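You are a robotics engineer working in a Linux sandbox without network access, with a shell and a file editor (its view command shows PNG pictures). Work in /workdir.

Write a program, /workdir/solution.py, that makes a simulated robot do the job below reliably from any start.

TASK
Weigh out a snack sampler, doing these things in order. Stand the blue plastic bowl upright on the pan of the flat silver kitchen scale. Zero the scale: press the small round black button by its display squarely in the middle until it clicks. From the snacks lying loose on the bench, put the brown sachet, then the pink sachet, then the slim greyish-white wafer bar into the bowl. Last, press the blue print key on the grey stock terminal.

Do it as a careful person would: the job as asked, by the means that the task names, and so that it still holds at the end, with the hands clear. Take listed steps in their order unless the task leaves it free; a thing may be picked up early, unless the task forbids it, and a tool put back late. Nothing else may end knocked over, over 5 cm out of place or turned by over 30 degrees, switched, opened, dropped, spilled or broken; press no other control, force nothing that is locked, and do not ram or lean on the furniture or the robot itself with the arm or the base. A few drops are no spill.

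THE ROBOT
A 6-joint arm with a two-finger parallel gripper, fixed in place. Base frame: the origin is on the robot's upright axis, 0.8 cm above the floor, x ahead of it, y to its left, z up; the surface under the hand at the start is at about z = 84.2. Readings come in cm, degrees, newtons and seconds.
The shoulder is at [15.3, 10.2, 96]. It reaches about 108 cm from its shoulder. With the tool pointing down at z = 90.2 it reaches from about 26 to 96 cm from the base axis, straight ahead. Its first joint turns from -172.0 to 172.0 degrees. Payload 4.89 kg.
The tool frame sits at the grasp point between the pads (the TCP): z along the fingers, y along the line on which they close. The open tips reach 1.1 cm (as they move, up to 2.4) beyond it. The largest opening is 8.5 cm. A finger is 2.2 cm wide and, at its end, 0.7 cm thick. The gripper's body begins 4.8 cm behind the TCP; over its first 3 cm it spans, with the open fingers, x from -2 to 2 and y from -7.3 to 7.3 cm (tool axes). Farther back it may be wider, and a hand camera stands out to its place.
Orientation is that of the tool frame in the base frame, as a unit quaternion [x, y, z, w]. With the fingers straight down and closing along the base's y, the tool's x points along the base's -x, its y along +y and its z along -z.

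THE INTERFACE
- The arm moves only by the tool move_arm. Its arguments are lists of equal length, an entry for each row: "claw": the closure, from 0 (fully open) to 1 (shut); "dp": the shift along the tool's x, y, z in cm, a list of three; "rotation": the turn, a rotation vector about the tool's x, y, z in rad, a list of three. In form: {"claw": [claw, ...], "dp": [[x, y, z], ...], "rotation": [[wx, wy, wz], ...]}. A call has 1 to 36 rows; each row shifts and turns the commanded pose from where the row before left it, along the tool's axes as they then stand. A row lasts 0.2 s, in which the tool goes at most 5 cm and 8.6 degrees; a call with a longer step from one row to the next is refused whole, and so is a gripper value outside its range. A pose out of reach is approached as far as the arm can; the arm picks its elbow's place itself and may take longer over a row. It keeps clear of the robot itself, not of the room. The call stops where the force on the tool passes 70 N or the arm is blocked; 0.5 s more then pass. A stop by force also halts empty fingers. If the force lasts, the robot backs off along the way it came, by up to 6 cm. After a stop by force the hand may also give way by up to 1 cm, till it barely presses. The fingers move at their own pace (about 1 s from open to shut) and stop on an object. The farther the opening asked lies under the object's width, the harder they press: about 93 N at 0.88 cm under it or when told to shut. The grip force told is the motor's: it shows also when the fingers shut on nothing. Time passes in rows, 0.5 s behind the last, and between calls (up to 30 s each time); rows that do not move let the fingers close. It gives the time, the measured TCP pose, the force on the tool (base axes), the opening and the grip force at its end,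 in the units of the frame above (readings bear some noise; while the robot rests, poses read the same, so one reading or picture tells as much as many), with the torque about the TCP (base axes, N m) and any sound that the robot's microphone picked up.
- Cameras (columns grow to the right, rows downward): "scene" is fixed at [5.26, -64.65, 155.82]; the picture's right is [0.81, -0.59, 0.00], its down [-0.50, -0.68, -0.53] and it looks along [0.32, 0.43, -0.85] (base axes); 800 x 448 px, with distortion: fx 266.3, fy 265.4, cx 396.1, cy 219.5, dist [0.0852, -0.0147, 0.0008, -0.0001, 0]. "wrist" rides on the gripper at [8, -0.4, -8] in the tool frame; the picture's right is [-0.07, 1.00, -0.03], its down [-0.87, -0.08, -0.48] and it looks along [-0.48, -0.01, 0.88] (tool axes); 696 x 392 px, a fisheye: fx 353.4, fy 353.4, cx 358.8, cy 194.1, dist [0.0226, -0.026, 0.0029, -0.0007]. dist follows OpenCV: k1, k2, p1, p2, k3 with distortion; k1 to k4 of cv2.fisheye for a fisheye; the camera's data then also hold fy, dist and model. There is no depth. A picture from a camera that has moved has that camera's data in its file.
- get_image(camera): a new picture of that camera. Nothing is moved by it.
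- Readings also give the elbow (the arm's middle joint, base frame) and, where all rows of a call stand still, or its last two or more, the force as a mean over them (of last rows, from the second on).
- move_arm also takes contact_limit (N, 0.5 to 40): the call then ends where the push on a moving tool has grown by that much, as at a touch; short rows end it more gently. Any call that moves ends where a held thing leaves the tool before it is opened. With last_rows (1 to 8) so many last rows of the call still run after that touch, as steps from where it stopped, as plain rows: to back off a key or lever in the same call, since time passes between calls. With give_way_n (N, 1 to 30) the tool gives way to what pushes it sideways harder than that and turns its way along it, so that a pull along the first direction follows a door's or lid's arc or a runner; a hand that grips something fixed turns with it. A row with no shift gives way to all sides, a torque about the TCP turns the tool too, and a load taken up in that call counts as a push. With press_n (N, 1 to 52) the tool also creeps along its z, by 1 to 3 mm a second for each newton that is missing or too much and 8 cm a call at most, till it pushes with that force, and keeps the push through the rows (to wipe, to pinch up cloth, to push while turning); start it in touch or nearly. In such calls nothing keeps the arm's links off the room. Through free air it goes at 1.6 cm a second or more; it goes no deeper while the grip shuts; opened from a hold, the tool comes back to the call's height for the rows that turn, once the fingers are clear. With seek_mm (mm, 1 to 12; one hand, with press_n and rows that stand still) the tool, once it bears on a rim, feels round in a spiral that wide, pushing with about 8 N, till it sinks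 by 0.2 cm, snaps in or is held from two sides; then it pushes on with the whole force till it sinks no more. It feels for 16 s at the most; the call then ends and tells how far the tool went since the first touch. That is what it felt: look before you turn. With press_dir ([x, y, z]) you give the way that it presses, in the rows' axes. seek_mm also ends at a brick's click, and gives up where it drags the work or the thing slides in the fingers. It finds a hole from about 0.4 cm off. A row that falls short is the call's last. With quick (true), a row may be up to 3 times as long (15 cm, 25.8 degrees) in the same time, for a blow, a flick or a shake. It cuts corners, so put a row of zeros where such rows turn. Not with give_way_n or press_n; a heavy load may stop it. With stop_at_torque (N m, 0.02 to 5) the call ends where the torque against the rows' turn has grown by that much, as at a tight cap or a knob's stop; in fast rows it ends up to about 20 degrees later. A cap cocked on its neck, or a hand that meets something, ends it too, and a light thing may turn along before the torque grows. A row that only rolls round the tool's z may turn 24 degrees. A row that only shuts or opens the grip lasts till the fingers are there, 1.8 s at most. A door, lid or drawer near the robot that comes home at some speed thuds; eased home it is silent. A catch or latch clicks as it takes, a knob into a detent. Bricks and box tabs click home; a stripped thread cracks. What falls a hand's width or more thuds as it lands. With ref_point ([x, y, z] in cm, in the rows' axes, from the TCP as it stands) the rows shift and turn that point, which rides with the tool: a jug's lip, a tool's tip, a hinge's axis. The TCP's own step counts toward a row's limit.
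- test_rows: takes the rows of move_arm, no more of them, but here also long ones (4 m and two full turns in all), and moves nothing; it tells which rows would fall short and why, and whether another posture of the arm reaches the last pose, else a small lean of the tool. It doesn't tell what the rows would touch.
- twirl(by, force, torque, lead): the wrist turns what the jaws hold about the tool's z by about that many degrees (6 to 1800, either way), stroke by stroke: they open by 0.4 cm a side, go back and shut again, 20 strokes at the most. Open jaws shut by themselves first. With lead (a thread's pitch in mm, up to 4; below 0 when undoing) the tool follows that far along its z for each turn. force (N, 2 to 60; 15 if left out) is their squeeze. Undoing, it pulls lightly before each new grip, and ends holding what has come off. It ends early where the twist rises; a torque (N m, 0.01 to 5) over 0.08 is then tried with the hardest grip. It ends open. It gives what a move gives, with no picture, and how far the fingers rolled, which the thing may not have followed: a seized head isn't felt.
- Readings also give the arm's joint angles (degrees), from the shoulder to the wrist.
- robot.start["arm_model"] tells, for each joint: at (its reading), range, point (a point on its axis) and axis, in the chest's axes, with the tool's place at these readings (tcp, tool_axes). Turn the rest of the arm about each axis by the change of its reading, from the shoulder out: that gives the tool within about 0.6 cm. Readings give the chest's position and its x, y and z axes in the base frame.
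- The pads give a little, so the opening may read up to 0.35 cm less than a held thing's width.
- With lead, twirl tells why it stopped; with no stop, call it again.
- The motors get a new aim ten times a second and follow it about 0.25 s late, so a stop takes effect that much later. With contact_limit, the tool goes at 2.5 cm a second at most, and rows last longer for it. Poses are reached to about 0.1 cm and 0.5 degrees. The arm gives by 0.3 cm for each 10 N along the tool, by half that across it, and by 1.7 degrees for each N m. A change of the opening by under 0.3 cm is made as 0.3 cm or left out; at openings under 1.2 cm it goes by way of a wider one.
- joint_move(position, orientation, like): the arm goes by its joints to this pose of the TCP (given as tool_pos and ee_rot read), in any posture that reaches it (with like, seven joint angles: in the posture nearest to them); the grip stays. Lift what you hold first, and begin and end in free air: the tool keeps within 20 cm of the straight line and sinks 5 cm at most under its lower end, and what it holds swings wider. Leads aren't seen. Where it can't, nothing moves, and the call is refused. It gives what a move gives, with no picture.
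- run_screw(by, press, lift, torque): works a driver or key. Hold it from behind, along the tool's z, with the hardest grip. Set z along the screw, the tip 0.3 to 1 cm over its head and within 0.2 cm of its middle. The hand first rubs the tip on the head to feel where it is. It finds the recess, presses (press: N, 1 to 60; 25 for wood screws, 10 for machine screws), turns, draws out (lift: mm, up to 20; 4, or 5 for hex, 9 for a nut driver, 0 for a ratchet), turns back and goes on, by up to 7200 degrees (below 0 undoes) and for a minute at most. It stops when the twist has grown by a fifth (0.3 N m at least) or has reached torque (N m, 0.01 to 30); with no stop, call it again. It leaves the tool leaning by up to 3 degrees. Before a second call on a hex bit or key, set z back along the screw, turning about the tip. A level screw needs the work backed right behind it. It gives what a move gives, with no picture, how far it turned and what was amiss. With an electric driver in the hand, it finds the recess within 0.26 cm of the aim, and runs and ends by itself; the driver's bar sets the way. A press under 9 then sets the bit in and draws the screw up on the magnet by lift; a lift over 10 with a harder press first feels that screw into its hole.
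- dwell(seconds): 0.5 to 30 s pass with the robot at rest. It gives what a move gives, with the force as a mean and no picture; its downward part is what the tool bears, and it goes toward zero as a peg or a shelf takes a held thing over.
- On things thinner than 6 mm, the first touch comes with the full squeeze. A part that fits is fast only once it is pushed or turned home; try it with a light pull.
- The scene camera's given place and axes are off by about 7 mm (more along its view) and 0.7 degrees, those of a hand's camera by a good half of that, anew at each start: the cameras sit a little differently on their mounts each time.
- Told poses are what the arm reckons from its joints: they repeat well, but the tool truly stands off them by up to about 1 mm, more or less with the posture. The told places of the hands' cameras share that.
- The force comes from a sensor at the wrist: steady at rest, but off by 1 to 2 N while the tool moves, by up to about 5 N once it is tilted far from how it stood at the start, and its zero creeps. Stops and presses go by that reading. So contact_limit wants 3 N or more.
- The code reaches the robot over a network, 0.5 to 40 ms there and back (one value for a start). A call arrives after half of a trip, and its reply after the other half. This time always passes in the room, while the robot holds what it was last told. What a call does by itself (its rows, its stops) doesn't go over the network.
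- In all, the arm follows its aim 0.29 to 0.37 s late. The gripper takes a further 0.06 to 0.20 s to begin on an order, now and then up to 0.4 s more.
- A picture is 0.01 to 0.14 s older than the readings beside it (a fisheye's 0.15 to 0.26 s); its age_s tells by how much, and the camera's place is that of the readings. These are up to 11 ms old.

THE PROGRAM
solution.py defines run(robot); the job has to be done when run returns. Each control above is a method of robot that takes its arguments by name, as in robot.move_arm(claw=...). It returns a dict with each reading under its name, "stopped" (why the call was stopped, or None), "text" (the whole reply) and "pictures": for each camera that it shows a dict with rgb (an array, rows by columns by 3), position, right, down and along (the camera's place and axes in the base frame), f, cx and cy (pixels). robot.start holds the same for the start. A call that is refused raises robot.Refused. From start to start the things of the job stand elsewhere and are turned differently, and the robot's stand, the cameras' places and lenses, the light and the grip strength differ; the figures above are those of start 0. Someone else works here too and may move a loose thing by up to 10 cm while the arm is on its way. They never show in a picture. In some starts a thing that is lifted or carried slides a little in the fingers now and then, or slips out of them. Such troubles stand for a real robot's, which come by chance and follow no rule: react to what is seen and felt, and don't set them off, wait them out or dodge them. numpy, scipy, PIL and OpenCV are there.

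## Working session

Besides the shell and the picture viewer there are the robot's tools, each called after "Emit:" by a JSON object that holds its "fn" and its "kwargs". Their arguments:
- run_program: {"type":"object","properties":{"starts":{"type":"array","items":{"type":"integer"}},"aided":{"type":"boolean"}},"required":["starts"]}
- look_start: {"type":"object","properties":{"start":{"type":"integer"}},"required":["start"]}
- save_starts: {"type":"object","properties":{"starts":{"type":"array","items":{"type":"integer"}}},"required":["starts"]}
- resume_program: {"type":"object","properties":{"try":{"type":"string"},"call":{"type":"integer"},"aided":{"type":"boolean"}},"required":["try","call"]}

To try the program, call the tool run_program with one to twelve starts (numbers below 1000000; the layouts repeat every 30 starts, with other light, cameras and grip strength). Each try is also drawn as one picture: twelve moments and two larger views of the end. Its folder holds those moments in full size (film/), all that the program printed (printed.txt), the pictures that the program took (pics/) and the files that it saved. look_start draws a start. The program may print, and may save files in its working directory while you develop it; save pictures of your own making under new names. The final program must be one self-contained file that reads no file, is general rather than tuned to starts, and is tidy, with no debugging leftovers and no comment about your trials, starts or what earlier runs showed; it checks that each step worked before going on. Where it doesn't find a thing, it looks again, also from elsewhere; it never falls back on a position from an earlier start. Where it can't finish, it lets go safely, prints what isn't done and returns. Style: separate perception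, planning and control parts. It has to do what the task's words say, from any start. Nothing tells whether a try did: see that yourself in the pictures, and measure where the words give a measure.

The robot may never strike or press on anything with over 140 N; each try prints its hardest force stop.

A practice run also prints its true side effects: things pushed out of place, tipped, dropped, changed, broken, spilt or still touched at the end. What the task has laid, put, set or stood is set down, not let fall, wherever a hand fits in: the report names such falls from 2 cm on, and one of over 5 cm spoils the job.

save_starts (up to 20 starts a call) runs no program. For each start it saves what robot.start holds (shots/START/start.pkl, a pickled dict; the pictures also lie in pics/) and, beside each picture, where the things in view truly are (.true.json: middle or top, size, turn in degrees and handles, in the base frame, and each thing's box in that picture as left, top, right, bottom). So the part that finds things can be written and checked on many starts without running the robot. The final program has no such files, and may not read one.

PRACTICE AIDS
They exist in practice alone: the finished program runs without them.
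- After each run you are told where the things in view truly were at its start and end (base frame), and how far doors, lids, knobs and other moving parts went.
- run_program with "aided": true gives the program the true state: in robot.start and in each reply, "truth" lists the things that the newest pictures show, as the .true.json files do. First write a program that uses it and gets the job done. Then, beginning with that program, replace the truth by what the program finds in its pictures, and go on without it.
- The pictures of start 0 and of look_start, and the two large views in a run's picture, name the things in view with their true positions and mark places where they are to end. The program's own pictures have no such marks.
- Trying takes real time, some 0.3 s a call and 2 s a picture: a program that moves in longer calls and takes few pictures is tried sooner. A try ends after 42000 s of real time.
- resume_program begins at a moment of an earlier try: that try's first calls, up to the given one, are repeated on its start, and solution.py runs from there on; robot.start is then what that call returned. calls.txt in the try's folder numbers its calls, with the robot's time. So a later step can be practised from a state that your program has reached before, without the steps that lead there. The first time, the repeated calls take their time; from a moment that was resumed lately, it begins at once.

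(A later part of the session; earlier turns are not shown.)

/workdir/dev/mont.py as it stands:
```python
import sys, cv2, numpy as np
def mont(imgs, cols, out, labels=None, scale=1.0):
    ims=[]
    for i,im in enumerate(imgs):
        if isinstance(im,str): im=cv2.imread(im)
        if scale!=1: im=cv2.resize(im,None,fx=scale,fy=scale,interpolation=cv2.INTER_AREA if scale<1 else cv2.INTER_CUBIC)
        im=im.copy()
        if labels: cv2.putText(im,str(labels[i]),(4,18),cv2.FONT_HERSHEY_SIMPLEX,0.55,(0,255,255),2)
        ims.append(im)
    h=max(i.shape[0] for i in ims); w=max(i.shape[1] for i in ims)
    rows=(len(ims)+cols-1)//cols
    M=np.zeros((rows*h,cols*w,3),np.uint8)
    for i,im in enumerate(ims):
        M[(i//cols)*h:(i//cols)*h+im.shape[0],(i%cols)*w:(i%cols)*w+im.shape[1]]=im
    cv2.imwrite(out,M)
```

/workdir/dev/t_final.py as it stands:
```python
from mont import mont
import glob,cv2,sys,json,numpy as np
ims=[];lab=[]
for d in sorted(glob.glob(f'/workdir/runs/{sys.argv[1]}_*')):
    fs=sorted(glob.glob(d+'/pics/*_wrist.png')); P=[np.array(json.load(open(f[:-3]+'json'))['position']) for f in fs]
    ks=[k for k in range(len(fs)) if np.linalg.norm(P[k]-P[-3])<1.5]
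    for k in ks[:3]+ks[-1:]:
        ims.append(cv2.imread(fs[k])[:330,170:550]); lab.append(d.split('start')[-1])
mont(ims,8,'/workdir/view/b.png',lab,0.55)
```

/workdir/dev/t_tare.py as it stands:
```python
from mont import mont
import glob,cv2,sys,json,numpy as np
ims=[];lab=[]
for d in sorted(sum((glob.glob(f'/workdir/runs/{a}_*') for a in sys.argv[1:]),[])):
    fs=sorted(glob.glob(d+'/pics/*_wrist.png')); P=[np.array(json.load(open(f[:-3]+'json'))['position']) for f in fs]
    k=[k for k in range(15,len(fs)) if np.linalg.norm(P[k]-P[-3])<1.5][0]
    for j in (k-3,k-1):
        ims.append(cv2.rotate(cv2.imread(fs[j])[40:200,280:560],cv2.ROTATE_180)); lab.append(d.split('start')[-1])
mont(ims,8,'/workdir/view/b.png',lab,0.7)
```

Emit:
{"fn": "run_program", "kwargs": {"starts": [188,190,191,193,194,195,197,200,203,207,209,213]}}

```text
start 188: the program ran to its end; ended at 245 s after 194 calls; force stops 0; side effects: none; picture: runs/038_start188/film.png
truly, at the start (base frame, cm): plastic bowl middle [47.1, -19.7, 87.1], turned 83.0 degrees; kitchen scale pan top [33.3, -42.7, 85.8], turned -139.0 degrees; kitchen scale tare button middle [22.3, -38.5, 86.0], slid to -0.0 (shut 0.0, open 0.2); cocoa biscuit sachet middle [0.9, -52.9, 84.9], turned 163.0 degrees; sugar cracker sachet middle [77.0, 13.3, 84.9], turned 151.0 degrees; coconut wafer bar middle [59.4, -13.5, 84.9], turned -124.0 degrees; print key middle [69.9, -54.1, 88.4], slid to -0.0 (shut 0.0, open 0.3); kitchen scale middle [32.1, -41.4, 84.9], turned -139.0 degrees; scanner trigger middle [39.1, -70.9, 87.3], slid to -0.0 (shut 0.0, open 0.4); barcode scanner middle [38.4, -69.0, 87.3], turned 176.0 degrees; chocolate wafer box middle [17.0, -79.9, 85.6], turned -131.0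 degrees
truly, at the end (base frame, cm): plastic bowl middle [33.5, -42.5, 88.9], turned 84.0 degrees; kitchen scale tare button middle [22.3, -38.5, 86.0], slid to -0.0 (shut 0.0, open 0.2); cocoa biscuit sachet middle [33.1, -42.4, 88.0]; sugar cracker sachet middle [33.2, -42.5, 89.3]; coconut wafer bar middle [33.5, -42.5, 90.9]; print key middle [69.9, -54.1, 88.4], slid to -0.0 (shut 0.0, open 0.3); save key middle [73.5, -50.9, 88.4], slid to -0.0 (shut 0.0, open 0.3); plus key middle [74.2, -55.6, 88.4], slid to -0.0 (shut 0.0, open 0.3); minus key middle [78.0, -52.3, 88.4], slid to -0.0 (shut 0.0, open 0.3); terminal mode slider middle [77.0, -59.9, 88.8], slid to 0.0 (shut 0.0, open 1.6); clear key middle [77.1, -47.8, 88.4], slid to -0.0 (shut 0.0, open 0.3); stock terminal middle [76.5, -58.9, 89.8], turned -139.0 degrees; terminal power switch middle [82.3, -55.4, 88.8], slid to 1.6 (shut 0.0, open 1.6); checked cloth middle [60.1, -43.6, 86.1], its own corners [[65.4, -52.8, 84.3], [53.8, -51.6, 84.4], [52.2, -33.5, 84.3], [71.3, -45.9, 88.5]], 36% lying open; printer lid middle [92.4, -52.4, 93.7], turned to -0.0 degrees (shut 0.0, open 105.0); stock terminal cord middle [82.1, -73.6, 87.7]
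truly, parts that move: kitchen scale tare button slides from 0 (shut) to 2 (open) mm: -0 at the start, -0 to 2 on the way, -0 at the end; print key slides from 0 (shut) to 3 (open) mm: -0 at the start, -0 to 3 on the way, -0 at the end; scanner trigger slides from 0 (shut) to 4 (open) mm: -0 at the start, -0 to -0 on the way, -0 at the end; top bench drawer slides from 0 (shut) to 495 (open) mm: 0 at the start, 0 to 0 on the way, 0 at the end; save key slides from 0 (shut) to 3 (open) mm: -0 at the start, -0 to -0 on the way, -0 at the end; clear key slides from 0 (shut) to 3 (open) mm: -0 at the start, -0 to -0 on the way, -0 at the end; plus key slides from 0 (shut) to 3 (open) mm: -0 at the start, -0 to -0 on the way, -0 at the end; minus key slides from 0 (shut) to 3 (open) mm: -0 at the start, -0 to -0 on the way, -0 at the end
All steps are done.

start 190: the program ran to its end; ended at 273 s after 190 calls; force stops 0; side effects: none; picture: runs/038_start190/film.png
truly, at the start (base frame, cm): plastic bowl middle [53.2, -16.6, 88.9], turned 66.0 degrees; kitchen scale pan top [39.7, -42.6, 87.7], turned -129.0 degrees; kitchen scale tare button middle [28.1, -40.4, 87.8], slid to -0.0 (shut 0.0, open 0.2); cocoa biscuit sachet middle [8.8, -57.3, 86.7], turned 1.0 degrees; sugar cracker sachet middle [83.9, 18.0, 86.7], turned -99.0 degrees; coconut wafer bar middle [73.3, 4.1, 86.8], turned -125.0 degrees; print key middle [78.1, -49.5, 90.2], slid to -0.0 (shut 0.0, open 0.3)
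truly, at the end (base frame, cm): plastic bowl middle [39.4, -42.4, 90.7], turned 71.0 degrees; kitchen scale pan top [39.7, -42.6, 87.7], turned -129.0 degrees; kitchen scale tare button middle [28.1, -40.4, 87.8], slid to -0.0 (shut 0.0, open 0.2); cocoa biscuit sachet middle [39.5, -42.4, 89.8]; sugar cracker sachet middle [40.0, -42.4, 91.1]; coconut wafer bar middle [39.4, -42.4, 92.7]; print key middle [78.1, -49.5, 90.2], slid to -0.0 (shut 0.0, open 0.3); save key middle [81.3, -45.9, 90.2], slid to -0.0 (shut 0.0, open 0.3); plus key middle [82.6, -50.4, 90.2], slid to -0.0 (shut 0.0, open 0.3); minus key middle [85.9, -46.7, 90.2], slid to -0.0 (shut 0.0, open 0.3); clear key middle [84.5, -42.3, 90.2], slid to -0.0 (shut 0.0, open 0.3); terminal mode slider middle [85.9, -54.4, 90.6], slid to 0.0 (shut 0.0, open 1.6); stock terminal middle [85.2, -53.5, 91.6], turned -132.0 degrees; checked cloth middle [67.1, -40.2, 87.9], its own corners [[73.5, -48.7, 86.1], [61.8, -48.9, 86.2], [58.1, -31.2, 86.1], [78.5, -41.2, 90.3]], 36% lying open; terminal power switch middle [90.5, -49.2, 90.6], slid to 1.6 (shut 0.0, open 1.6); printer lid middle [100.2, -45.0, 95.5], turned to -0.0 degrees (shut 0.0, open 105.0)
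truly, parts that move: kitchen scale tare button slides from 0 (shut) to 2 (open) mm: -0 at the start, -0 to 2 on the way, -0 at the end; print key slides from 0 (shut) to 3 (open) mm: -0 at the start, -0 to 3 on the way, -0 at the end; scanner trigger slides from 0 (shut) to 4 (open) mm: -0 at the start, -0 to -0 on the way, -0 at the end; top bench drawer slides from 0 (shut) to 495 (open) mm: 0 at the start, 0 to 0 on the way, 0 at the end; save key slides from 0 (shut) to 3 (open) mm: -0 at the start, -0 to -0 on the way, -0 at the end; clear key slides from 0 (shut) to 3 (open) mm: -0 at the start, -0 to -0 on the way, -0 at the end; foot charging pin slides from 0 (shut) to 3 (open) mm: -0 at the start, -0 to -0 on the way, -0 at the end; plus key slides from 0 (shut) to 3 (open) mm: -0 at the start, -0 to -0 on the way, -0 at the end
All steps are done.

start 191: the program ran to its end; ended at 249 s after 190 calls; force stops 0; side effects: none; picture: runs/038_start191/film.png
truly, at the start (base frame, cm): plastic bowl middle [47.0, -16.9, 88.1], turned -149.0 degrees; kitchen scale pan top [30.7, -43.7, 86.9], turned -139.0 degrees; kitchen scale tare button middle [19.7, -39.5, 87.0], slid to -0.0 (shut 0.0, open 0.2); cocoa biscuit sachet middle [9.1, -44.1, 85.9], turned -12.0 degrees; sugar cracker sachet middle [71.4, -12.9, 85.9], turned 130.0 degrees; coconut wafer bar middle [55.6, -6.8, 86.0], turned -124.0 degrees; print key middle [67.4, -54.9, 89.4], slid to -0.0 (shut 0.0, open 0.3); kitchen scale middle [29.5, -42.3, 86.0], turned -139.0 degrees; scanner trigger middle [39.4, -67.4, 88.4], slid to -0.0 (shut 0.0, open 0.4); checked cloth middle [57.7, -44.3, 87.1], its own corners [[62.9, -53.5, 85.3], [51.4, -52.3, 85.4],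 [49.9, -34.1, 85.3], [68.9, -46.7, 89.5]], 36% lying open; barcode scanner middle [38.4, -65.6, 88.4], turned -174.0 degrees
truly, at the end (base frame, cm): plastic bowl middle [30.8, -43.4, 89.9], turned -149.0 degrees; kitchen scale tare button middle [19.7, -39.5, 87.0], slid to -0.0 (shut 0.0, open 0.2); cocoa biscuit sachet middle [30.9, -43.4, 89.0]; sugar cracker sachet middle [30.6, -43.4, 90.3]; coconut wafer bar middle [30.8, -43.3, 92.0]; print key middle [67.4, -54.9, 89.4], slid to -0.0 (shut 0.0, open 0.3); plus key middle [71.8, -56.4, 89.4], slid to -0.0 (shut 0.0, open 0.3); save key middle [71.1, -51.8, 89.4], slid to -0.0 (shut 0.0, open 0.3); minus key middle [75.6, -53.2, 89.4], slid to -0.0 (shut 0.0, open 0.3); terminal mode slider middle [74.6, -60.7, 89.8], slid to 0.0 (shut 0.0, open 1.6); clear key middle [74.7, -48.6, 89.4], slid to -0.0 (shut 0.0, open 0.3); stock terminal middle [74.0, -59.8, 90.8], turned -139.0 degrees; terminal power switch middle [79.8, -56.3, 89.8], slid to 1.6 (shut 0.0, open 1.6); checked cloth middle [57.7, -44.3, 87.1], its own corners [[62.9, -53.5, 85.3], [51.4, -52.3, 85.4], [49.9, -34.1, 85.3], [68.9, -46.7, 89.5]], 36% lying open; foot charging pin middle [55.8, -65.6, 87.0], slid to -0.0 (shut 0.0, open 0.3); printer lid middle [89.9, -53.3, 94.7], turned to -0.0 degrees (shut 0.0, open 105.0)
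truly, parts that move: kitchen scale tare button slides from 0 (shut) to 2 (open) mm: -0 at the start, -0 to 2 on the way, -0 at the end; print key slides from 0 (shut) to 3 (open) mm: -0 at the start, -0 to 2.6 on the way, -0 at the end; scanner trigger slides from 0 (shut) to 4 (open) mm: -0 at the start, -0 to -0 on the way, -0 at the end; top bench drawer slides from 0 (shut) to 495 (open) mm: 0 at the start, 0 to 0 on the way, 0 at the end; save key slides from 0 (shut) to 3 (open) mm: -0 at the start, -0 to -0 on the way, -0 at the end; clear key slides from 0 (shut) to 3 (open) mm: -0 at the start, -0 to -0 on the way, -0 at the end; plus key slides from 0 (shut) to 3 (open) mm: -0 at the start, -0 to -0 on the way, -0 at the end; foot charging pin slides from 0 (shut) to 3 (open) mm: -0 at the start, -0 to -0 on the way, -0 at the end
All steps are done.

start 193: the program ran to its end; ended at 264 s after 191 calls; force stops 0; side effects: none; picture: runs/038_start193/film.png
truly, at the start (base frame, cm): plastic bowl middle [49.2, -22.7, 88.8], turned -6.0 degrees; kitchen scale pan top [39.3, -44.7, 87.5], turned -131.0 degrees; kitchen scale tare button middle [27.8, -42.0, 87.6], slid to -0.0 (shut 0.0, open 0.2); cocoa biscuit sachet middle [16.1, -68.6, 86.5], turned -155.0 degrees; sugar cracker sachet middle [65.8, 3.9, 86.5], turned 160.0 degrees; coconut wafer bar middle [79.8, 1.7, 86.6], turned 145.0 degrees; print key middle [77.5, -51.7, 90.0], slid to -0.0 (shut 0.0, open 0.3); kitchen scale middle [37.9, -43.5, 86.6], turned -131.0 degrees
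truly, at the end (base frame, cm): plastic bowl middle [40.0, -45.1, 90.6], turned -7.0 degrees; kitchen scale pan top [39.3, -44.7, 87.5], turned -131.0 degrees; kitchen scale tare button middle [27.8, -42.0, 87.6], slid to -0.0 (shut 0.0, open 0.2); sugar cracker sachet middle [39.8, -45.1, 90.9]; coconut wafer bar middle [40.0, -45.1, 92.5]; print key middle [77.5, -51.7, 90.0], slid to -0.0 (shut 0.0, open 0.3); save key middle [80.8, -48.2, 90.0], slid to -0.0 (shut 0.0, open 0.3); plus key middle [82.0, -52.7, 90.0], slid to -0.0 (shut 0.0, open 0.3); minus key middle [85.4, -49.0, 90.0], slid to -0.0 (shut 0.0, open 0.3); clear key middle [84.0, -44.6, 90.0], slid to -0.0 (shut 0.0, open 0.3); terminal mode slider middle [85.3, -56.7, 90.4], slid to 0.0 (shut 0.0, open 1.6); checked cloth middle [66.6, -42.3, 87.7], its own corners [[72.9, -50.9, 86.0], [61.3, -51.0, 86.1], [57.6, -33.2, 86.0], [78.0, -43.4, 90.1]], 36% lying open; stock terminal middle [84.6, -55.8, 91.4], turned -132.0 degrees; terminal power switch middle [90.0, -51.6, 90.4], slid to 1.6 (shut 0.0, open 1.6); printer lid middle [99.7, -47.4, 95.3], turned to -0.0 degrees (shut 0.0, open 105.0); stock terminal plug middle [96.8, -68.9, 102.7], turned -132.0 degrees
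truly, parts that move: kitchen scale tare button slides from 0 (shut) to 2 (open) mm: -0 at the start, -0 to 2 on the way, -0 at the end; print key slides from 0 (shut) to 3 (open) mm: -0 at the start, -0 to 3 on the way, -0 at the end; scanner trigger slides from 0 (shut) to 4 (open) mm: -0 at the start, -0 to -0 on the way, -0 at the end; top bench drawer slides from 0 (shut) to 495 (open) mm: 0 at the start, 0 to 0 on the way, 0 at the end; foot charging pin slides from 0 (shut) to 3 (open) mm: -0 at the start, -0 to -0 on the way, -0 at the end; save key slides from 0 (shut) to 3 (open) mm: -0 at the start, -0 to -0 on the way, -0 at the end; clear key slides from 0 (shut) to 3 (open) mm: -0 at the start, -0 to -0 on the way, -0 at the end; plus key slides from 0 (shut) to 3 (open) mm: -0 at the start, -0 to -0 on the way, -0 at the end
All steps are done.

start 194: the program ran to its end; ended at 271 s after 203 calls; force stops 0; side effects: none; picture: runs/038_start194/film.png
truly, at the start (base frame, cm): plastic bowl middle [43.6, -17.9, 87.5], turned -44.0 degrees; kitchen scale pan top [36.2, -40.2, 86.3], turned -135.0 degrees; kitchen scale tare button middle [25.0, -36.6, 86.4], slid to -0.0 (shut 0.0, open 0.2); cocoa biscuit sachet middle [13.5, -59.2, 85.3], turned 121.0 degrees; sugar cracker sachet middle [83.6, 6.7, 85.3], turned 177.0 degrees; coconut wafer bar middle [64.8, -8.3, 85.4], turned -3.0 degrees; print key middle [74.2, -47.1, 88.8], slid to -0.0 (shut 0.0, open 0.3); kitchen scale middle [34.9, -38.9, 85.4], turned -135.0 degrees; checked cloth middle [63.5, -37.6, 86.5], its own corners [[69.7, -46.2, 84.7], [58.0, -46.2, 84.8], [54.6, -28.4, 84.7], [74.9, -38.8, 88.9]], 36% lying open
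truly, at the end (base frame, cm): plastic bowl middle [35.9, -39.8, 89.3], turned -44.0 degrees; sugar cracker sachet middle [35.9, -39.7, 89.7]; coconut wafer bar middle [35.9, -39.8, 91.4]; print key middle [74.2, -47.1, 88.8], slid to -0.0 (shut 0.0, open 0.3); plus key middle [78.7, -48.1, 88.8], slid to -0.0 (shut 0.0, open 0.3); save key middle [77.5, -43.6, 88.8], slid to -0.0 (shut 0.0, open 0.3); minus key middle [82.2, -44.5, 88.8], slid to -0.0 (shut 0.0, open 0.3); terminal mode slider middle [82.0, -52.1, 89.2], slid to 0.0 (shut 0.0, open 1.6); clear key middle [80.8, -40.1, 88.8], slid to -0.0 (shut 0.0, open 0.3); stock terminal middle [81.3, -51.2, 90.2], turned -133.0 degrees; terminal power switch middle [86.7, -47.1, 89.2], slid to 1.6 (shut 0.0, open 1.6); checked cloth middle [63.5, -37.6, 86.5], its own corners [[69.7, -46.2, 84.7], [58.0, -46.2, 84.8], [54.6, -28.4, 84.7], [74.9, -38.8, 88.9]], 36% lying open; foot charging pin middle [63.9, -59.0, 86.4], slid to -0.0 (shut 0.0, open 0.3); printer lid middle [96.5, -43.1, 94.1], turned to -0.0 degrees (shut 0.0, open 105.0); stock terminal plug middle [93.3, -64.5, 101.5], turned -133.0 degrees; stock terminal cord middle [88.4, -65.2, 88.1]
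truly, parts that move: kitchen scale tare button slides from 0 (shut) to 2 (open) mm: -0 at the start, -0 to 0.9 on the way, -0 at the end; print key slides from 0 (shut) to 3 (open) mm: -0 at the start, -0 to 3 on the way, -0 at the end; scanner trigger slides from 0 (shut) to 4 (open) mm: -0 at the start, -0 to -0 on the way, -0 at the end; top bench drawer slides from 0 (shut) to 495 (open) mm: 0 at the start, 0 to 0 on the way, 0 at the end; clear key slides from 0 (shut) to 3 (open) mm: -0 at the start, -0 to -0 on the way, -0 at the end; save key slides from 0 (shut) to 3 (open) mm: -0 at the start, -0 to -0 on the way, -0 at the end; plus key slides from 0 (shut) to 3 (open) mm: -0 at the start, -0 to -0 on the way, -0 at the end; minus key slides from 0 (shut) to 3 (open) mm: -0 at the start, -0 to -0 on the way, -0 at the end
Setback while trying to stand the bowl on the scale: the bowl isn't where it stood
All steps are done.

start 195: the program ran to its end; ended at 251 s after 190 calls; force stops 0; side effects: none; picture: runs/038_start195/film.png
truly, at the start (base frame, cm): plastic bowl middle [44.8, -9.3, 87.4], turned -8.0 degrees; kitchen scale pan top [36.8, -35.3, 86.1], turned -135.0 degrees; kitchen scale tare button middle [25.6, -31.9, 86.2], slid to -0.0 (shut 0.0, open 0.2); cocoa biscuit sachet middle [6.3, -58.1, 85.2], turned 100.0 degrees; sugar cracker sachet middle [93.6, 7.2, 85.2], turned -109.0 degrees; coconut wafer bar middle [62.0, -0.2, 85.2], turned 172.0 degrees; print key middle [74.4, -43.8, 88.6], slid to -0.0 (shut 0.0, open 0.3); checked cloth middle [63.8, -34.1, 86.4], its own corners [[69.8, -42.9, 84.6], [58.2, -42.6, 84.7], [55.1, -24.7, 84.6], [75.2, -35.5, 88.7]], 36% lying open; kitchen scale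 middle [35.5, -34.0, 85.2], turned -135.0 degrees; vanilla wafer box middle [78.8, -13.4, 85.9], turned -159.0 degrees; save key middle [77.8, -40.3, 88.6], slid to -0.0 (shut 0.0, open 0.3)
truly, at the end (base frame, cm): plastic bowl middle [36.0, -35.0, 89.2], turned -6.0 degrees; sugar cracker sachet middle [36.0, -35.2, 89.6]; coconut wafer bar middle [36.0, -35.1, 91.1]; print key middle [74.4, -43.8, 88.6], slid to -0.0 (shut 0.0, open 0.3); plus key middle [78.9, -44.9, 88.6], slid to -0.0 (shut 0.0, open 0.3); save key middle [77.8, -40.3, 88.6], slid to -0.0 (shut 0.0, open 0.3); minus key middle [82.4, -41.3, 88.6], slid to -0.0 (shut 0.0, open 0.3); terminal mode slider middle [82.0, -49.0, 89.1], slid to 0.0 (shut 0.0, open 1.6); clear key middle [81.1, -36.9, 88.6], slid to -0.0 (shut 0.0, open 0.3); stock terminal middle [81.4, -48.1, 90.1], turned -134.0 degrees; terminal power switch middle [86.9, -44.0, 89.1], slid to 1.6 (shut 0.0, open 1.6); checked cloth middle [63.8, -34.1, 86.4], its own corners [[69.8, -42.9, 84.6], [58.2, -42.6, 84.7], [55.1, -24.7, 84.6], [75.2, -35.5, 88.7]], 36% lying open; printer lid middle [96.7, -40.2, 94.0], turned to -0.0 degrees (shut 0.0, open 105.0); stock terminal plug middle [93.1, -61.6, 101.3], turned -134.0 degrees; stock terminal cord middle [88.2, -62.2, 88.0]; vanilla wafer box middle [78.8, -13.4, 85.9], turned -159.0 degrees
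truly, parts that move: kitchen scale tare button slides from 0 (shut) to 2 (open) mm: -0 at the start, -0 to 1.3 on the way, -0 at the end; print key slides from 0 (shut) to 3 (open) mm: -0 at the start, -0 to 3 on the way, -0 at the end; save key slides from 0 (shut) to 3 (open) mm: -0 at the start, -0 to -0 on the way, -0 at the end; scanner trigger slides from 0 (shut) to 4 (open) mm: -0 at the start, -0 to -0 on the way, -0 at the end; clear key slides from 0 (shut) to 3 (open) mm: -0 at the start, -0 to -0 on the way, -0 at the end; top bench drawer slides from 0 (shut) to 495 (open) mm: 0 at the start, 0 to 0 on the way, 0 at the end; second bench drawer slides from 0 (shut) to 495 (open) mm: 0 at the start, 0 to 0 on the way, 0 at the end; plus key slides from 0 (shut) to 3 (open) mm: -0 at the start, -0 to -0 on the way, -0 at the end
All steps are done.

start 197: the program ran to its end; ended at 249 s after 190 calls; force stops 0; side effects: none; picture: runs/038_start197/film.png
truly, at the start (base frame, cm): plastic bowl middle [51.1, -12.9, 88.5], turned 120.0 degrees; kitchen scale pan top [41.1, -32.8, 87.2], turned -127.0 degrees; kitchen scale tare button middle [29.5, -30.9, 87.3], slid to -0.0 (shut 0.0, open 0.2); cocoa biscuit sachet middle [23.8, -56.9, 86.3], turned -59.0 degrees; sugar cracker sachet middle [74.4, 19.4, 86.3], turned -53.0 degrees; coconut wafer bar middle [56.5, 8.0, 86.3], turned -41.0 degrees; print key middle [79.3, -37.6, 89.7], slid to -0.0 (shut 0.0, open 0.3)
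truly, at the end (base frame, cm): plastic bowl middle [40.3, -32.6, 90.3], turned 122.0 degrees; kitchen scale tare button middle [29.5, -30.9, 87.3], slid to -0.0 (shut 0.0, open 0.2); sugar cracker sachet middle [40.1, -32.8, 90.6]; coconut wafer bar middle [40.8, -32.7, 92.2]; print key middle [79.3, -37.6, 89.7], slid to -0.0 (shut 0.0, open 0.3); plus key middle [83.8, -38.3, 89.7], slid to -0.0 (shut 0.0, open 0.3); save key middle [82.3, -33.8, 89.7], slid to -0.0 (shut 0.0, open 0.3); minus key middle [87.0, -34.4, 89.7], slid to -0.0 (shut 0.0, open 0.3); terminal mode slider middle [87.3, -42.1, 90.2], slid to 0.0 (shut 0.0, open 1.6); clear key middle [85.3, -30.1, 89.7], slid to -0.0 (shut 0.0, open 0.3); stock terminal middle [86.6, -41.2, 91.2], turned -129.0 degrees; terminal power switch middle [91.7, -36.7, 90.2], slid to 1.6 (shut 0.0, open 1.6); checked cloth middle [67.9, -28.9, 87.4], its own corners [[74.6, -37.0, 85.7], [63.0, -37.8, 85.8], [58.3, -20.3, 85.7], [79.3, -29.3, 89.8]], 36% lying open; printer lid middle [101.1, -32.0, 95.0], turned to -0.0 degrees (shut 0.0, open 105.0); stock terminal plug middle [99.5, -53.6, 102.4], turned -129.0 degrees; vanilla wafer box middle [84.3, -6.5, 87.0], turned -143.0 degrees
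truly, parts that move: kitchen scale tare button slides from 0 (shut) to 2 (open) mm: -0 at the start, -0 to 2 on the way, -0 at the end; print key slides from 0 (shut) to 3 (open) mm: -0 at the start, -0 to 3 on the way, -0 at the end; scanner trigger slides from 0 (shut) to 4 (open) mm: -0 at the start, -0 to -0 on the way, -0 at the end; top bench drawer slides from 0 (shut) to 495 (open) mm: 0 at the start, 0 to 0 on the way, 0 at the end; save key slides from 0 (shut) to 3 (open) mm: -0 at the start, -0 to -0 on the way, -0 at the end; clear key slides from 0 (shut) to 3 (open) mm: -0 at the start, -0 to -0 on the way, -0 at the end; plus key slides from 0 (shut) to 3 (open) mm: -0 at the start, -0 to -0 on the way, -0 at the end; minus key slides from 0 (shut) to 3 (open) mm: -0 at the start, -0 to -0 on the way, -0 at the end
All steps are done.

start 200: the program ran to its end; ended at 252 s after 190 calls; force stops 0; side effects: none; picture: runs/038_start200/film.png
truly, at the start (base frame, cm): plastic bowl middle [51.2, -8.6, 88.3], turned 7.0 degrees; kitchen scale pan top [44.8, -35.2, 87.0], turned -127.0 degrees; kitchen scale tare button middle [33.2, -33.2, 87.2], slid to -0.0 (shut 0.0, open 0.2); cocoa biscuit sachet middle [17.6, -54.0, 86.1], turned -65.0 degrees; sugar cracker sachet middle [78.5, 15.4, 86.1], turned -33.0 degrees; coconut wafer bar middle [63.3, 2.3, 86.1], turned -146.0 degrees; print key middle [82.3, -40.7, 89.6], slid to -0.0 (shut 0.0, open 0.3); vanilla wafer box middle [85.3, -10.5, 86.8], turned -109.0 degrees
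truly, at the end (base frame, cm): plastic bowl middle [45.0, -35.2, 90.1], turned 3.0 degrees; kitchen scale pan top [44.8, -35.2, 87.0], turned -127.0 degrees; kitchen scale tare button middle [33.2, -33.2, 87.2], slid to -0.0 (shut 0.0, open 0.2); cocoa biscuit sachet middle [45.1, -35.2, 89.2]; sugar cracker sachet middle [45.0, -35.3, 90.5]; coconut wafer bar middle [45.0, -35.2, 92.1]; print key middle [82.3, -40.7, 89.6], slid to -0.0 (shut 0.0, open 0.3); save key middle [85.4, -37.1, 89.6], slid to -0.0 (shut 0.0, open 0.3); plus key middle [86.8, -41.6, 89.6], slid to -0.0 (shut 0.0, open 0.3); minus key middle [90.1, -37.8, 89.6], slid to -0.0 (shut 0.0, open 0.3); clear key middle [88.5, -33.4, 89.6], slid to -0.0 (shut 0.0, open 0.3); terminal mode slider middle [90.2, -45.4, 90.0], slid to 0.0 (shut 0.0, open 1.6); stock terminal middle [89.5, -44.5, 91.0], turned -131.0 degrees; checked cloth middle [71.1, -31.7, 87.3], its own corners [[77.6, -40.0, 85.5], [66.0, -40.5, 85.6], [61.8, -22.9, 85.5], [82.5, -32.4, 89.7]], 36% lying open; terminal power switch middle [94.7, -40.2, 90.0], slid to 1.6 (shut 0.0, open 1.6); printer lid middle [104.3, -35.7, 94.9], turned to -0.0 degrees (shut 0.0, open 105.0)
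truly, parts that move: kitchen scale tare button slides from 0 (shut) to 2 (open) mm: -0 at the start, -0 to 2 on the way, -0 at the end; print key slides from 0 (shut) to 3 (open) mm: -0 at the start, -0 to 3 on the way, -0 at the end; scanner trigger slides from 0 (shut) to 4 (open) mm: -0 at the start, -0 to -0 on the way, -0 at the end; top bench drawer slides from 0 (shut) to 495 (open) mm: 0 at the start, 0 to 0 on the way, 0 at the end; save key slides from 0 (shut) to 3 (open) mm: -0 at the start, -0 to -0 on the way, -0 at the end; clear key slides from 0 (shut) to 3 (open) mm: -0 at the start, -0 to -0 on the way, -0 at the end; plus key slides from 0 (shut) to 3 (open) mm: -0 at the start, -0 to -0 on the way, -0 at the end; ink pad lid turns from 0 (shut) to 170 (open) degrees: -0 at the start, -0 to -0 on the way, -0 at the end
All steps are done.

start 203: the program ran to its end; ended at 255 s after 190 calls; force stops 0; side effects: none; picture: runs/038_start203/film.png
truly, at the start (base frame, cm): plastic bowl middle [40.6, -13.4, 87.1], turned 143.0 degrees; kitchen scale pan top [36.1, -37.8, 85.8], turned -131.0 degrees; kitchen scale tare button middle [24.6, -35.2, 85.9], slid to -0.0 (shut 0.0, open 0.2); cocoa biscuit sachet middle [3.8, -51.7, 84.9], turned -8.0 degrees; sugar cracker sachet middle [76.4, 3.9, 84.9], turned 33.0 degrees; coconut wafer bar middle [60.8, -3.1, 84.9], turned 58.0 degrees; print key middle [73.1, -44.2, 88.3], slid to -0.0 (shut 0.0, open 0.3); kitchen scale middle [34.7, -36.7, 84.9], turned -131.0 degrees; scanner trigger middle [39.6, -60.9, 87.3], slid to -0.0 (shut 0.0, open 0.4); barcode scanner middle [38.3, -59.3, 87.3], turned -164.0 degrees; chocolate wafer box middle [21.2, -71.8,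 85.6], turned -92.0 degrees
truly, at the end (base frame, cm): plastic bowl middle [35.9, -37.9, 88.9], turned 147.0 degrees; kitchen scale tare button middle [24.6, -35.2, 85.9], slid to -0.0 (shut 0.0, open 0.2); cocoa biscuit sachet middle [35.9, -37.8, 87.9]; sugar cracker sachet middle [35.8, -37.7, 89.2]; coconut wafer bar middle [35.9, -37.9, 90.9]; print key middle [73.1, -44.2, 88.3], slid to -0.0 (shut 0.0, open 0.3); plus key middle [77.6, -45.1, 88.3], slid to -0.0 (shut 0.0, open 0.3); save key middle [76.3, -40.6, 88.3], slid to -0.0 (shut 0.0, open 0.3); minus key middle [81.0, -41.4, 88.3], slid to -0.0 (shut 0.0, open 0.3); terminal mode slider middle [80.9, -49.1, 88.8], slid to 0.0 (shut 0.0, open 1.6); clear key middle [79.6, -37.0, 88.3], slid to -0.0 (shut 0.0, open 0.3); stock terminal middle [80.3, -48.2, 89.8], turned -132.0 degrees; terminal power switch middle [85.6, -44.0, 88.8], slid to 1.6 (shut 0.0, open 1.6); checked cloth middle [62.2, -34.9, 86.0], its own corners [[68.5, -43.4, 84.3], [56.9, -43.6, 84.4], [53.2, -25.8, 84.3], [73.6, -35.9, 88.4]], 36% lying open; printer lid middle [95.3, -39.8, 93.6], turned to -0.0 degrees (shut 0.0, open 105.0); vanilla wafer box middle [75.8, -19.2, 85.6], turned -138.0 degrees
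truly, parts that move: kitchen scale tare button slides from 0 (shut) to 2 (open) mm: -0 at the start, -0 to 2 on the way, -0 at the end; print key slides from 0 (shut) to 3 (open) mm: -0 at the start, -0 to 3 on the way, -0 at the end; scanner trigger slides from 0 (shut) to 4 (open) mm: -0 at the start, -0 to -0 on the way, -0 at the end; top bench drawer slides from 0 (shut) to 495 (open) mm: 0 at the start, 0 to 0 on the way, 0 at the end; save key slides from 0 (shut) to 3 (open) mm: -0 at the start, -0 to -0 on the way, -0 at the end; second bench drawer slides from 0 (shut) to 495 (open) mm: 0 at the start, 0 to 0 on the way, 0 at the end; plus key slides from 0 (shut) to 3 (open) mm: -0 at the start, -0 to -0 on the way, -0 at the end; clear key slides from 0 (shut) to 3 (open) mm: -0 at the start, -0 to -0 on the way, -0 at the end
All steps are done.

start 207: the program ran to its end; ended at 307 s after 228 calls; force stops 0; side effects: none; picture: runs/038_start207/film.png
truly, at the start (base frame, cm): plastic bowl middle [56.5, -10.5, 87.3], turned 42.0 degrees; kitchen scale pan top [42.5, -37.1, 86.0], turned -134.0 degrees; kitchen scale tare button middle [31.2, -33.8, 86.1], slid to -0.0 (shut 0.0, open 0.2); cocoa biscuit sachet middle [14.4, -51.4, 85.1], turned -34.0 degrees; sugar cracker sachet middle [79.0, 18.5, 85.1], turned 85.0 degrees; coconut wafer bar middle [71.5, -0.6, 85.1], turned 37.0 degrees; print key middle [79.6, -41.9, 88.5], slid to -0.0 (shut 0.0, open 0.3); kitchen scale middle [41.2, -35.9, 85.1], turned -134.0 degrees; chocolate wafer box middle [32.5, -68.6, 85.8], turned 174.0 degrees; scanner trigger middle [49.8, -61.5, 87.5], slid to -0.0 (shut 0.0, open 0.4); barcode scanner middle [48.8, -59.7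, 87.5], turned -172.0 degrees
truly, at the end (base frame, cm): plastic bowl middle [42.6, -37.2, 89.1], turned 42.0 degrees; kitchen scale pan top [42.5, -37.1, 86.0], turned -134.0 degrees; kitchen scale tare button middle [31.2, -33.8, 86.1], slid to -0.0 (shut 0.0, open 0.2); cocoa biscuit sachet middle [42.6, -37.2, 88.2]; sugar cracker sachet middle [42.3, -37.2, 89.5]; coconut wafer bar middle [42.6, -37.2, 91.2]; print key middle [79.6, -41.9, 88.5], slid to -0.0 (shut 0.0, open 0.3); save key middle [82.7, -38.2, 88.5], slid to -0.0 (shut 0.0, open 0.3); plus key middle [84.1, -42.7, 88.5], slid to -0.0 (shut 0.0, open 0.3); minus key middle [87.4, -38.9, 88.5], slid to -0.0 (shut 0.0, open 0.3); clear key middle [85.8, -34.6, 88.5], slid to -0.0 (shut 0.0, open 0.3); terminal mode slider middle [87.5, -46.6, 89.0], slid to 0.0 (shut 0.0, open 1.6); stock terminal middle [86.8, -45.7, 90.0], turned -131.0 degrees; terminal power switch middle [92.0, -41.3, 89.0], slid to 1.6 (shut 0.0, open 1.6); checked cloth middle [68.4, -32.9, 86.3], its own corners [[75.0, -41.2, 84.5], [63.3, -41.7, 84.6], [59.1, -24.0, 84.5], [79.8, -33.6, 88.6]], 36% lying open; printer lid middle [101.6, -36.9, 93.9], turned to -0.0 degrees (shut 0.0, open 105.0)
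truly, parts that move: kitchen scale tare button slides from 0 (shut) to 2 (open) mm: -0 at the start, -0 to 2 on the way, -0 at the end; print key slides from 0 (shut) to 3 (open) mm: -0 at the start, -0 to 3 on the way, -0 at the end; scanner trigger slides from 0 (shut) to 4 (open) mm: -0 at the start, -0 to -0 on the way, -0 at the end; top bench drawer slides from 0 (shut) to 495 (open) mm: 0 at the start, 0 to 0 on the way, 0 at the end; save key slides from 0 (shut) to 3 (open) mm: -0 at the start, -0 to -0 on the way, -0 at the end; clear key slides from 0 (shut) to 3 (open) mm: -0 at the start, -0 to -0 on the way, -0 at the end; plus key slides from 0 (shut) to 3 (open) mm: -0 at the start, -0 to -0 on the way, -0 at the end; minus key slides from 0 (shut) to 3 (open) mm: -0 at the start, -0 to -0 on the way, -0 at the end
Setback while trying to zero the scale: the button isn't where it was seen
All steps are done.

start 209: the program ran to its end; ended at 249 s after 190 calls; force stops 0; side effects: none; picture: runs/038_start209/film.png
truly, at the start (base frame, cm): plastic bowl middle [40.9, 22.3, 88.6], turned -94.0 degrees; kitchen scale pan top [52.9, -5.5, 87.3], turned -97.0 degrees; kitchen scale tare button middle [41.9, -9.8, 87.4], slid to -0.0 (shut 0.0, open 0.2); cocoa biscuit sachet middle [35.9, -38.2, 86.3], turned 16.0 degrees; sugar cracker sachet middle [45.4, 71.8, 86.3], turned 50.0 degrees; coconut wafer bar middle [57.3, 50.2, 86.4], turned -49.0 degrees; print key middle [86.8, 12.0, 89.8], slid to -0.0 (shut 0.0, open 0.3)
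truly, at the end (base frame, cm): plastic bowl middle [52.8, -5.3, 90.4], turned -93.0 degrees; kitchen scale tare button middle [41.9, -9.8, 87.4], slid to -0.0 (shut 0.0, open 0.2); sugar cracker sachet middle [52.5, -5.3, 90.8]; coconut wafer bar middle [52.7, -5.3, 92.4]; print key middle [86.8, 12.0, 89.8], slid to -0.0 (shut 0.0, open 0.3); plus key middle [91.0, 14.0, 89.8], slid to -0.0 (shut 0.0, open 0.3); save key middle [87.2, 16.8, 89.8], slid to -0.0 (shut 0.0, open 0.3); minus key middle [91.4, 19.0, 89.8], slid to -0.0 (shut 0.0, open 0.3); terminal mode slider middle [96.0, 12.9, 90.2], slid to 0.0 (shut 0.0, open 1.6); clear key middle [87.6, 21.6, 89.8], slid to -0.0 (shut 0.0, open 0.3); stock terminal middle [94.9, 13.2, 91.2], turned -95.0 degrees; terminal power switch middle [96.6, 19.7, 90.2], slid to 1.6 (shut 0.0, open 1.6); checked cloth middle [72.5, 12.8, 87.5], its own corners [[82.7, 9.9, 85.8], [73.5, 2.7, 85.9], [59.8, 14.5, 85.8], [82.2, 18.9, 89.9]], 36% lying open; printer lid middle [101.8, 28.9, 95.1], turned to -0.0 degrees (shut 0.0, open 105.0); stock terminal plug middle [112.6, 10.2, 102.5], turned -95.0 degrees; stock terminal cord middle [109.2, 6.6, 89.2]
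truly, parts that move: kitchen scale tare button slides from 0 (shut) to 2 (open) mm: -0 at the start, -0 to 2 on the way, -0 at the end; print key slides from 0 (shut) to 3 (open) mm: -0 at the start, -0 to 3 on the way, -0 at the end; scanner trigger slides from 0 (shut) to 4 (open) mm: -0 at the start, -0 to -0 on the way, -0 at the end; top bench drawer slides from 0 (shut) to 495 (open) mm: 0 at the start, 0 to 0 on the way, 0 at the end; foot charging pin slides from 0 (shut) to 3 (open) mm: -0 at the start, -0 to -0 on the way, -0 at the end; save key slides from 0 (shut) to 3 (open) mm: -0 at the start, -0 to -0 on the way, -0 at the end; second bench drawer slides from 0 (shut) to 495 (open) mm: 0 at the start, 0 to 0 on the way, 0 at the end; plus key slides from 0 (shut) to 3 (open) mm: -0 at the start, -0 to -0 on the way, -0 at the end
All steps are done.

start 213: the program ran to its end; ended at 266 s after 205 calls; force stops 0; side effects: none; picture: runs/038_start213/film.png
truly, at the start (base frame, cm): plastic bowl middle [45.2, -17.6, 87.4], turned 96.0 degrees; kitchen scale pan top [37.9, -39.7, 86.1], turned -134.0 degrees; kitchen scale tare button middle [26.6, -36.4, 86.2], slid to -0.0 (shut 0.0, open 0.2); cocoa biscuit sachet middle [7.9, -56.0, 85.1], turned -61.0 degrees; sugar cracker sachet middle [91.3, 14.3, 85.1], turned -53.0 degrees; coconut wafer bar middle [58.5, -3.3, 85.2], turned 60.0 degrees; print key middle [74.9, -47.0, 88.6], slid to -0.0 (shut 0.0, open 0.3); checked cloth middle [64.1, -37.5, 86.3], its own corners [[70.3, -46.1, 84.6], [58.6, -46.1, 84.7], [55.2, -28.2, 84.6], [75.5, -38.7, 88.7]], 36% lying open; kitchen scale middle [36.6, -38.5, 85.2], turned -134.0 degrees; vanilla wafer box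 middle [80.6, -17.6, 85.9], turned -151.0 degrees; save key middle [78.1, -43.5, 88.6], slid to -0.0 (shut 0.0, open 0.3); clear key middle [81.4, -40.0, 88.6], slid to -0.0 (shut 0.0, open 0.3)
truly, at the end (base frame, cm): plastic bowl middle [37.6, -39.7, 89.2], turned 97.0 degrees; kitchen scale tare button middle [26.6, -36.4, 86.2], slid to -0.0 (shut 0.0, open 0.2); cocoa biscuit sachet middle [37.7, -39.7, 88.2]; sugar cracker sachet middle [36.4, -39.8, 89.6]; coconut wafer bar middle [37.8, -39.8, 90.8]; print key middle [74.9, -47.0, 88.6], slid to -0.0 (shut 0.0, open 0.3); save key middle [78.1, -43.5, 88.6], slid to -0.0 (shut 0.0, open 0.3); plus key middle [79.3, -48.1, 88.6], slid to -0.0 (shut 0.0, open 0.3); minus key middle [82.8, -44.4, 88.6], slid to -0.0 (shut 0.0, open 0.3); terminal mode slider middle [82.6, -52.1, 89.0], slid to 0.0 (shut 0.0, open 1.6); clear key middle [81.4, -40.0, 88.6], slid to -0.0 (shut 0.0, open 0.3); stock terminal middle [81.9, -51.2, 90.0], turned -133.0 degrees; terminal power switch middle [87.3, -47.0, 89.0], slid to 1.6 (shut 0.0, open 1.6); checked cloth middle [64.1, -37.5, 86.3], its own corners [[70.3, -46.1, 84.6], [58.6, -46.1, 84.7], [55.2, -28.2, 84.6], [75.5, -38.7, 88.7]], 36% lying open; foot charging pin middle [64.5, -58.9, 86.2], slid to -0.0 (shut 0.0, open 0.3); printer lid middle [97.1, -43.1, 93.9], turned to -0.0 degrees (shut 0.0, open 105.0)
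truly, parts that move: kitchen scale tare button slides from 0 (shut) to 2 (open) mm: -0 at the start, -0 to 2 on the way, -0 at the end; print key slides from 0 (shut) to 3 (open) mm: -0 at the start, -0 to 3 on the way, -0 at the end; save key slides from 0 (shut) to 3 (open) mm: -0 at the start, -0 to -0 on the way, -0 at the end; clear key slides from 0 (shut) to 3 (open) mm: -0 at the start, -0 to -0 on the way, -0 at the end; scanner trigger slides from 0 (shut) to 4 (open) mm: -0 at the start, -0 to -0 on the way, -0 at the end; plus key slides from 0 (shut) to 3 (open) mm: -0 at the start, -0 to -0 on the way, -0 at the end; foot charging pin slides from 0 (shut) to 3 (open) mm: -0 at the start, -0 to -0 on the way, -0 at the end; top bench drawer slides from 0 (shut) to 495 (open) mm: 0 at the start, 0 to 0 on the way, 0 at the end
Setback while trying to put the pink sachet into the bowl: the pink sachet isn't where it was seen
All steps are done.
```

```bash
cd /workdir/dev && python t_final.py 038 && cp ../view/b.png ../view/c.png && python t_tare.py 038 && ls ../runs/038_start207/pics/*_wrist.png | sed 's/.*\///; s/_wrist.png//' | tr '\n' ' ' && python - <<'EOF'
from mont import mont
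import glob
fs=sorted(glob.glob('/workdir/runs/038_start207/pics/*_wrist.png'))[15:30]
mont(fs,5,'/workdir/view/a.png',[f[-13:-10] for f in fs],0.45)
EOF
```

```text
000 003 006 011 016 019 023 027 030 034 037 041 045 049 054 074 077 082 085 090 093 098 118 121 126 130 143 146 151 155 163 167 171 180 184 189 196 200 203 212 217 221 229 233 237 245 250 254 
```

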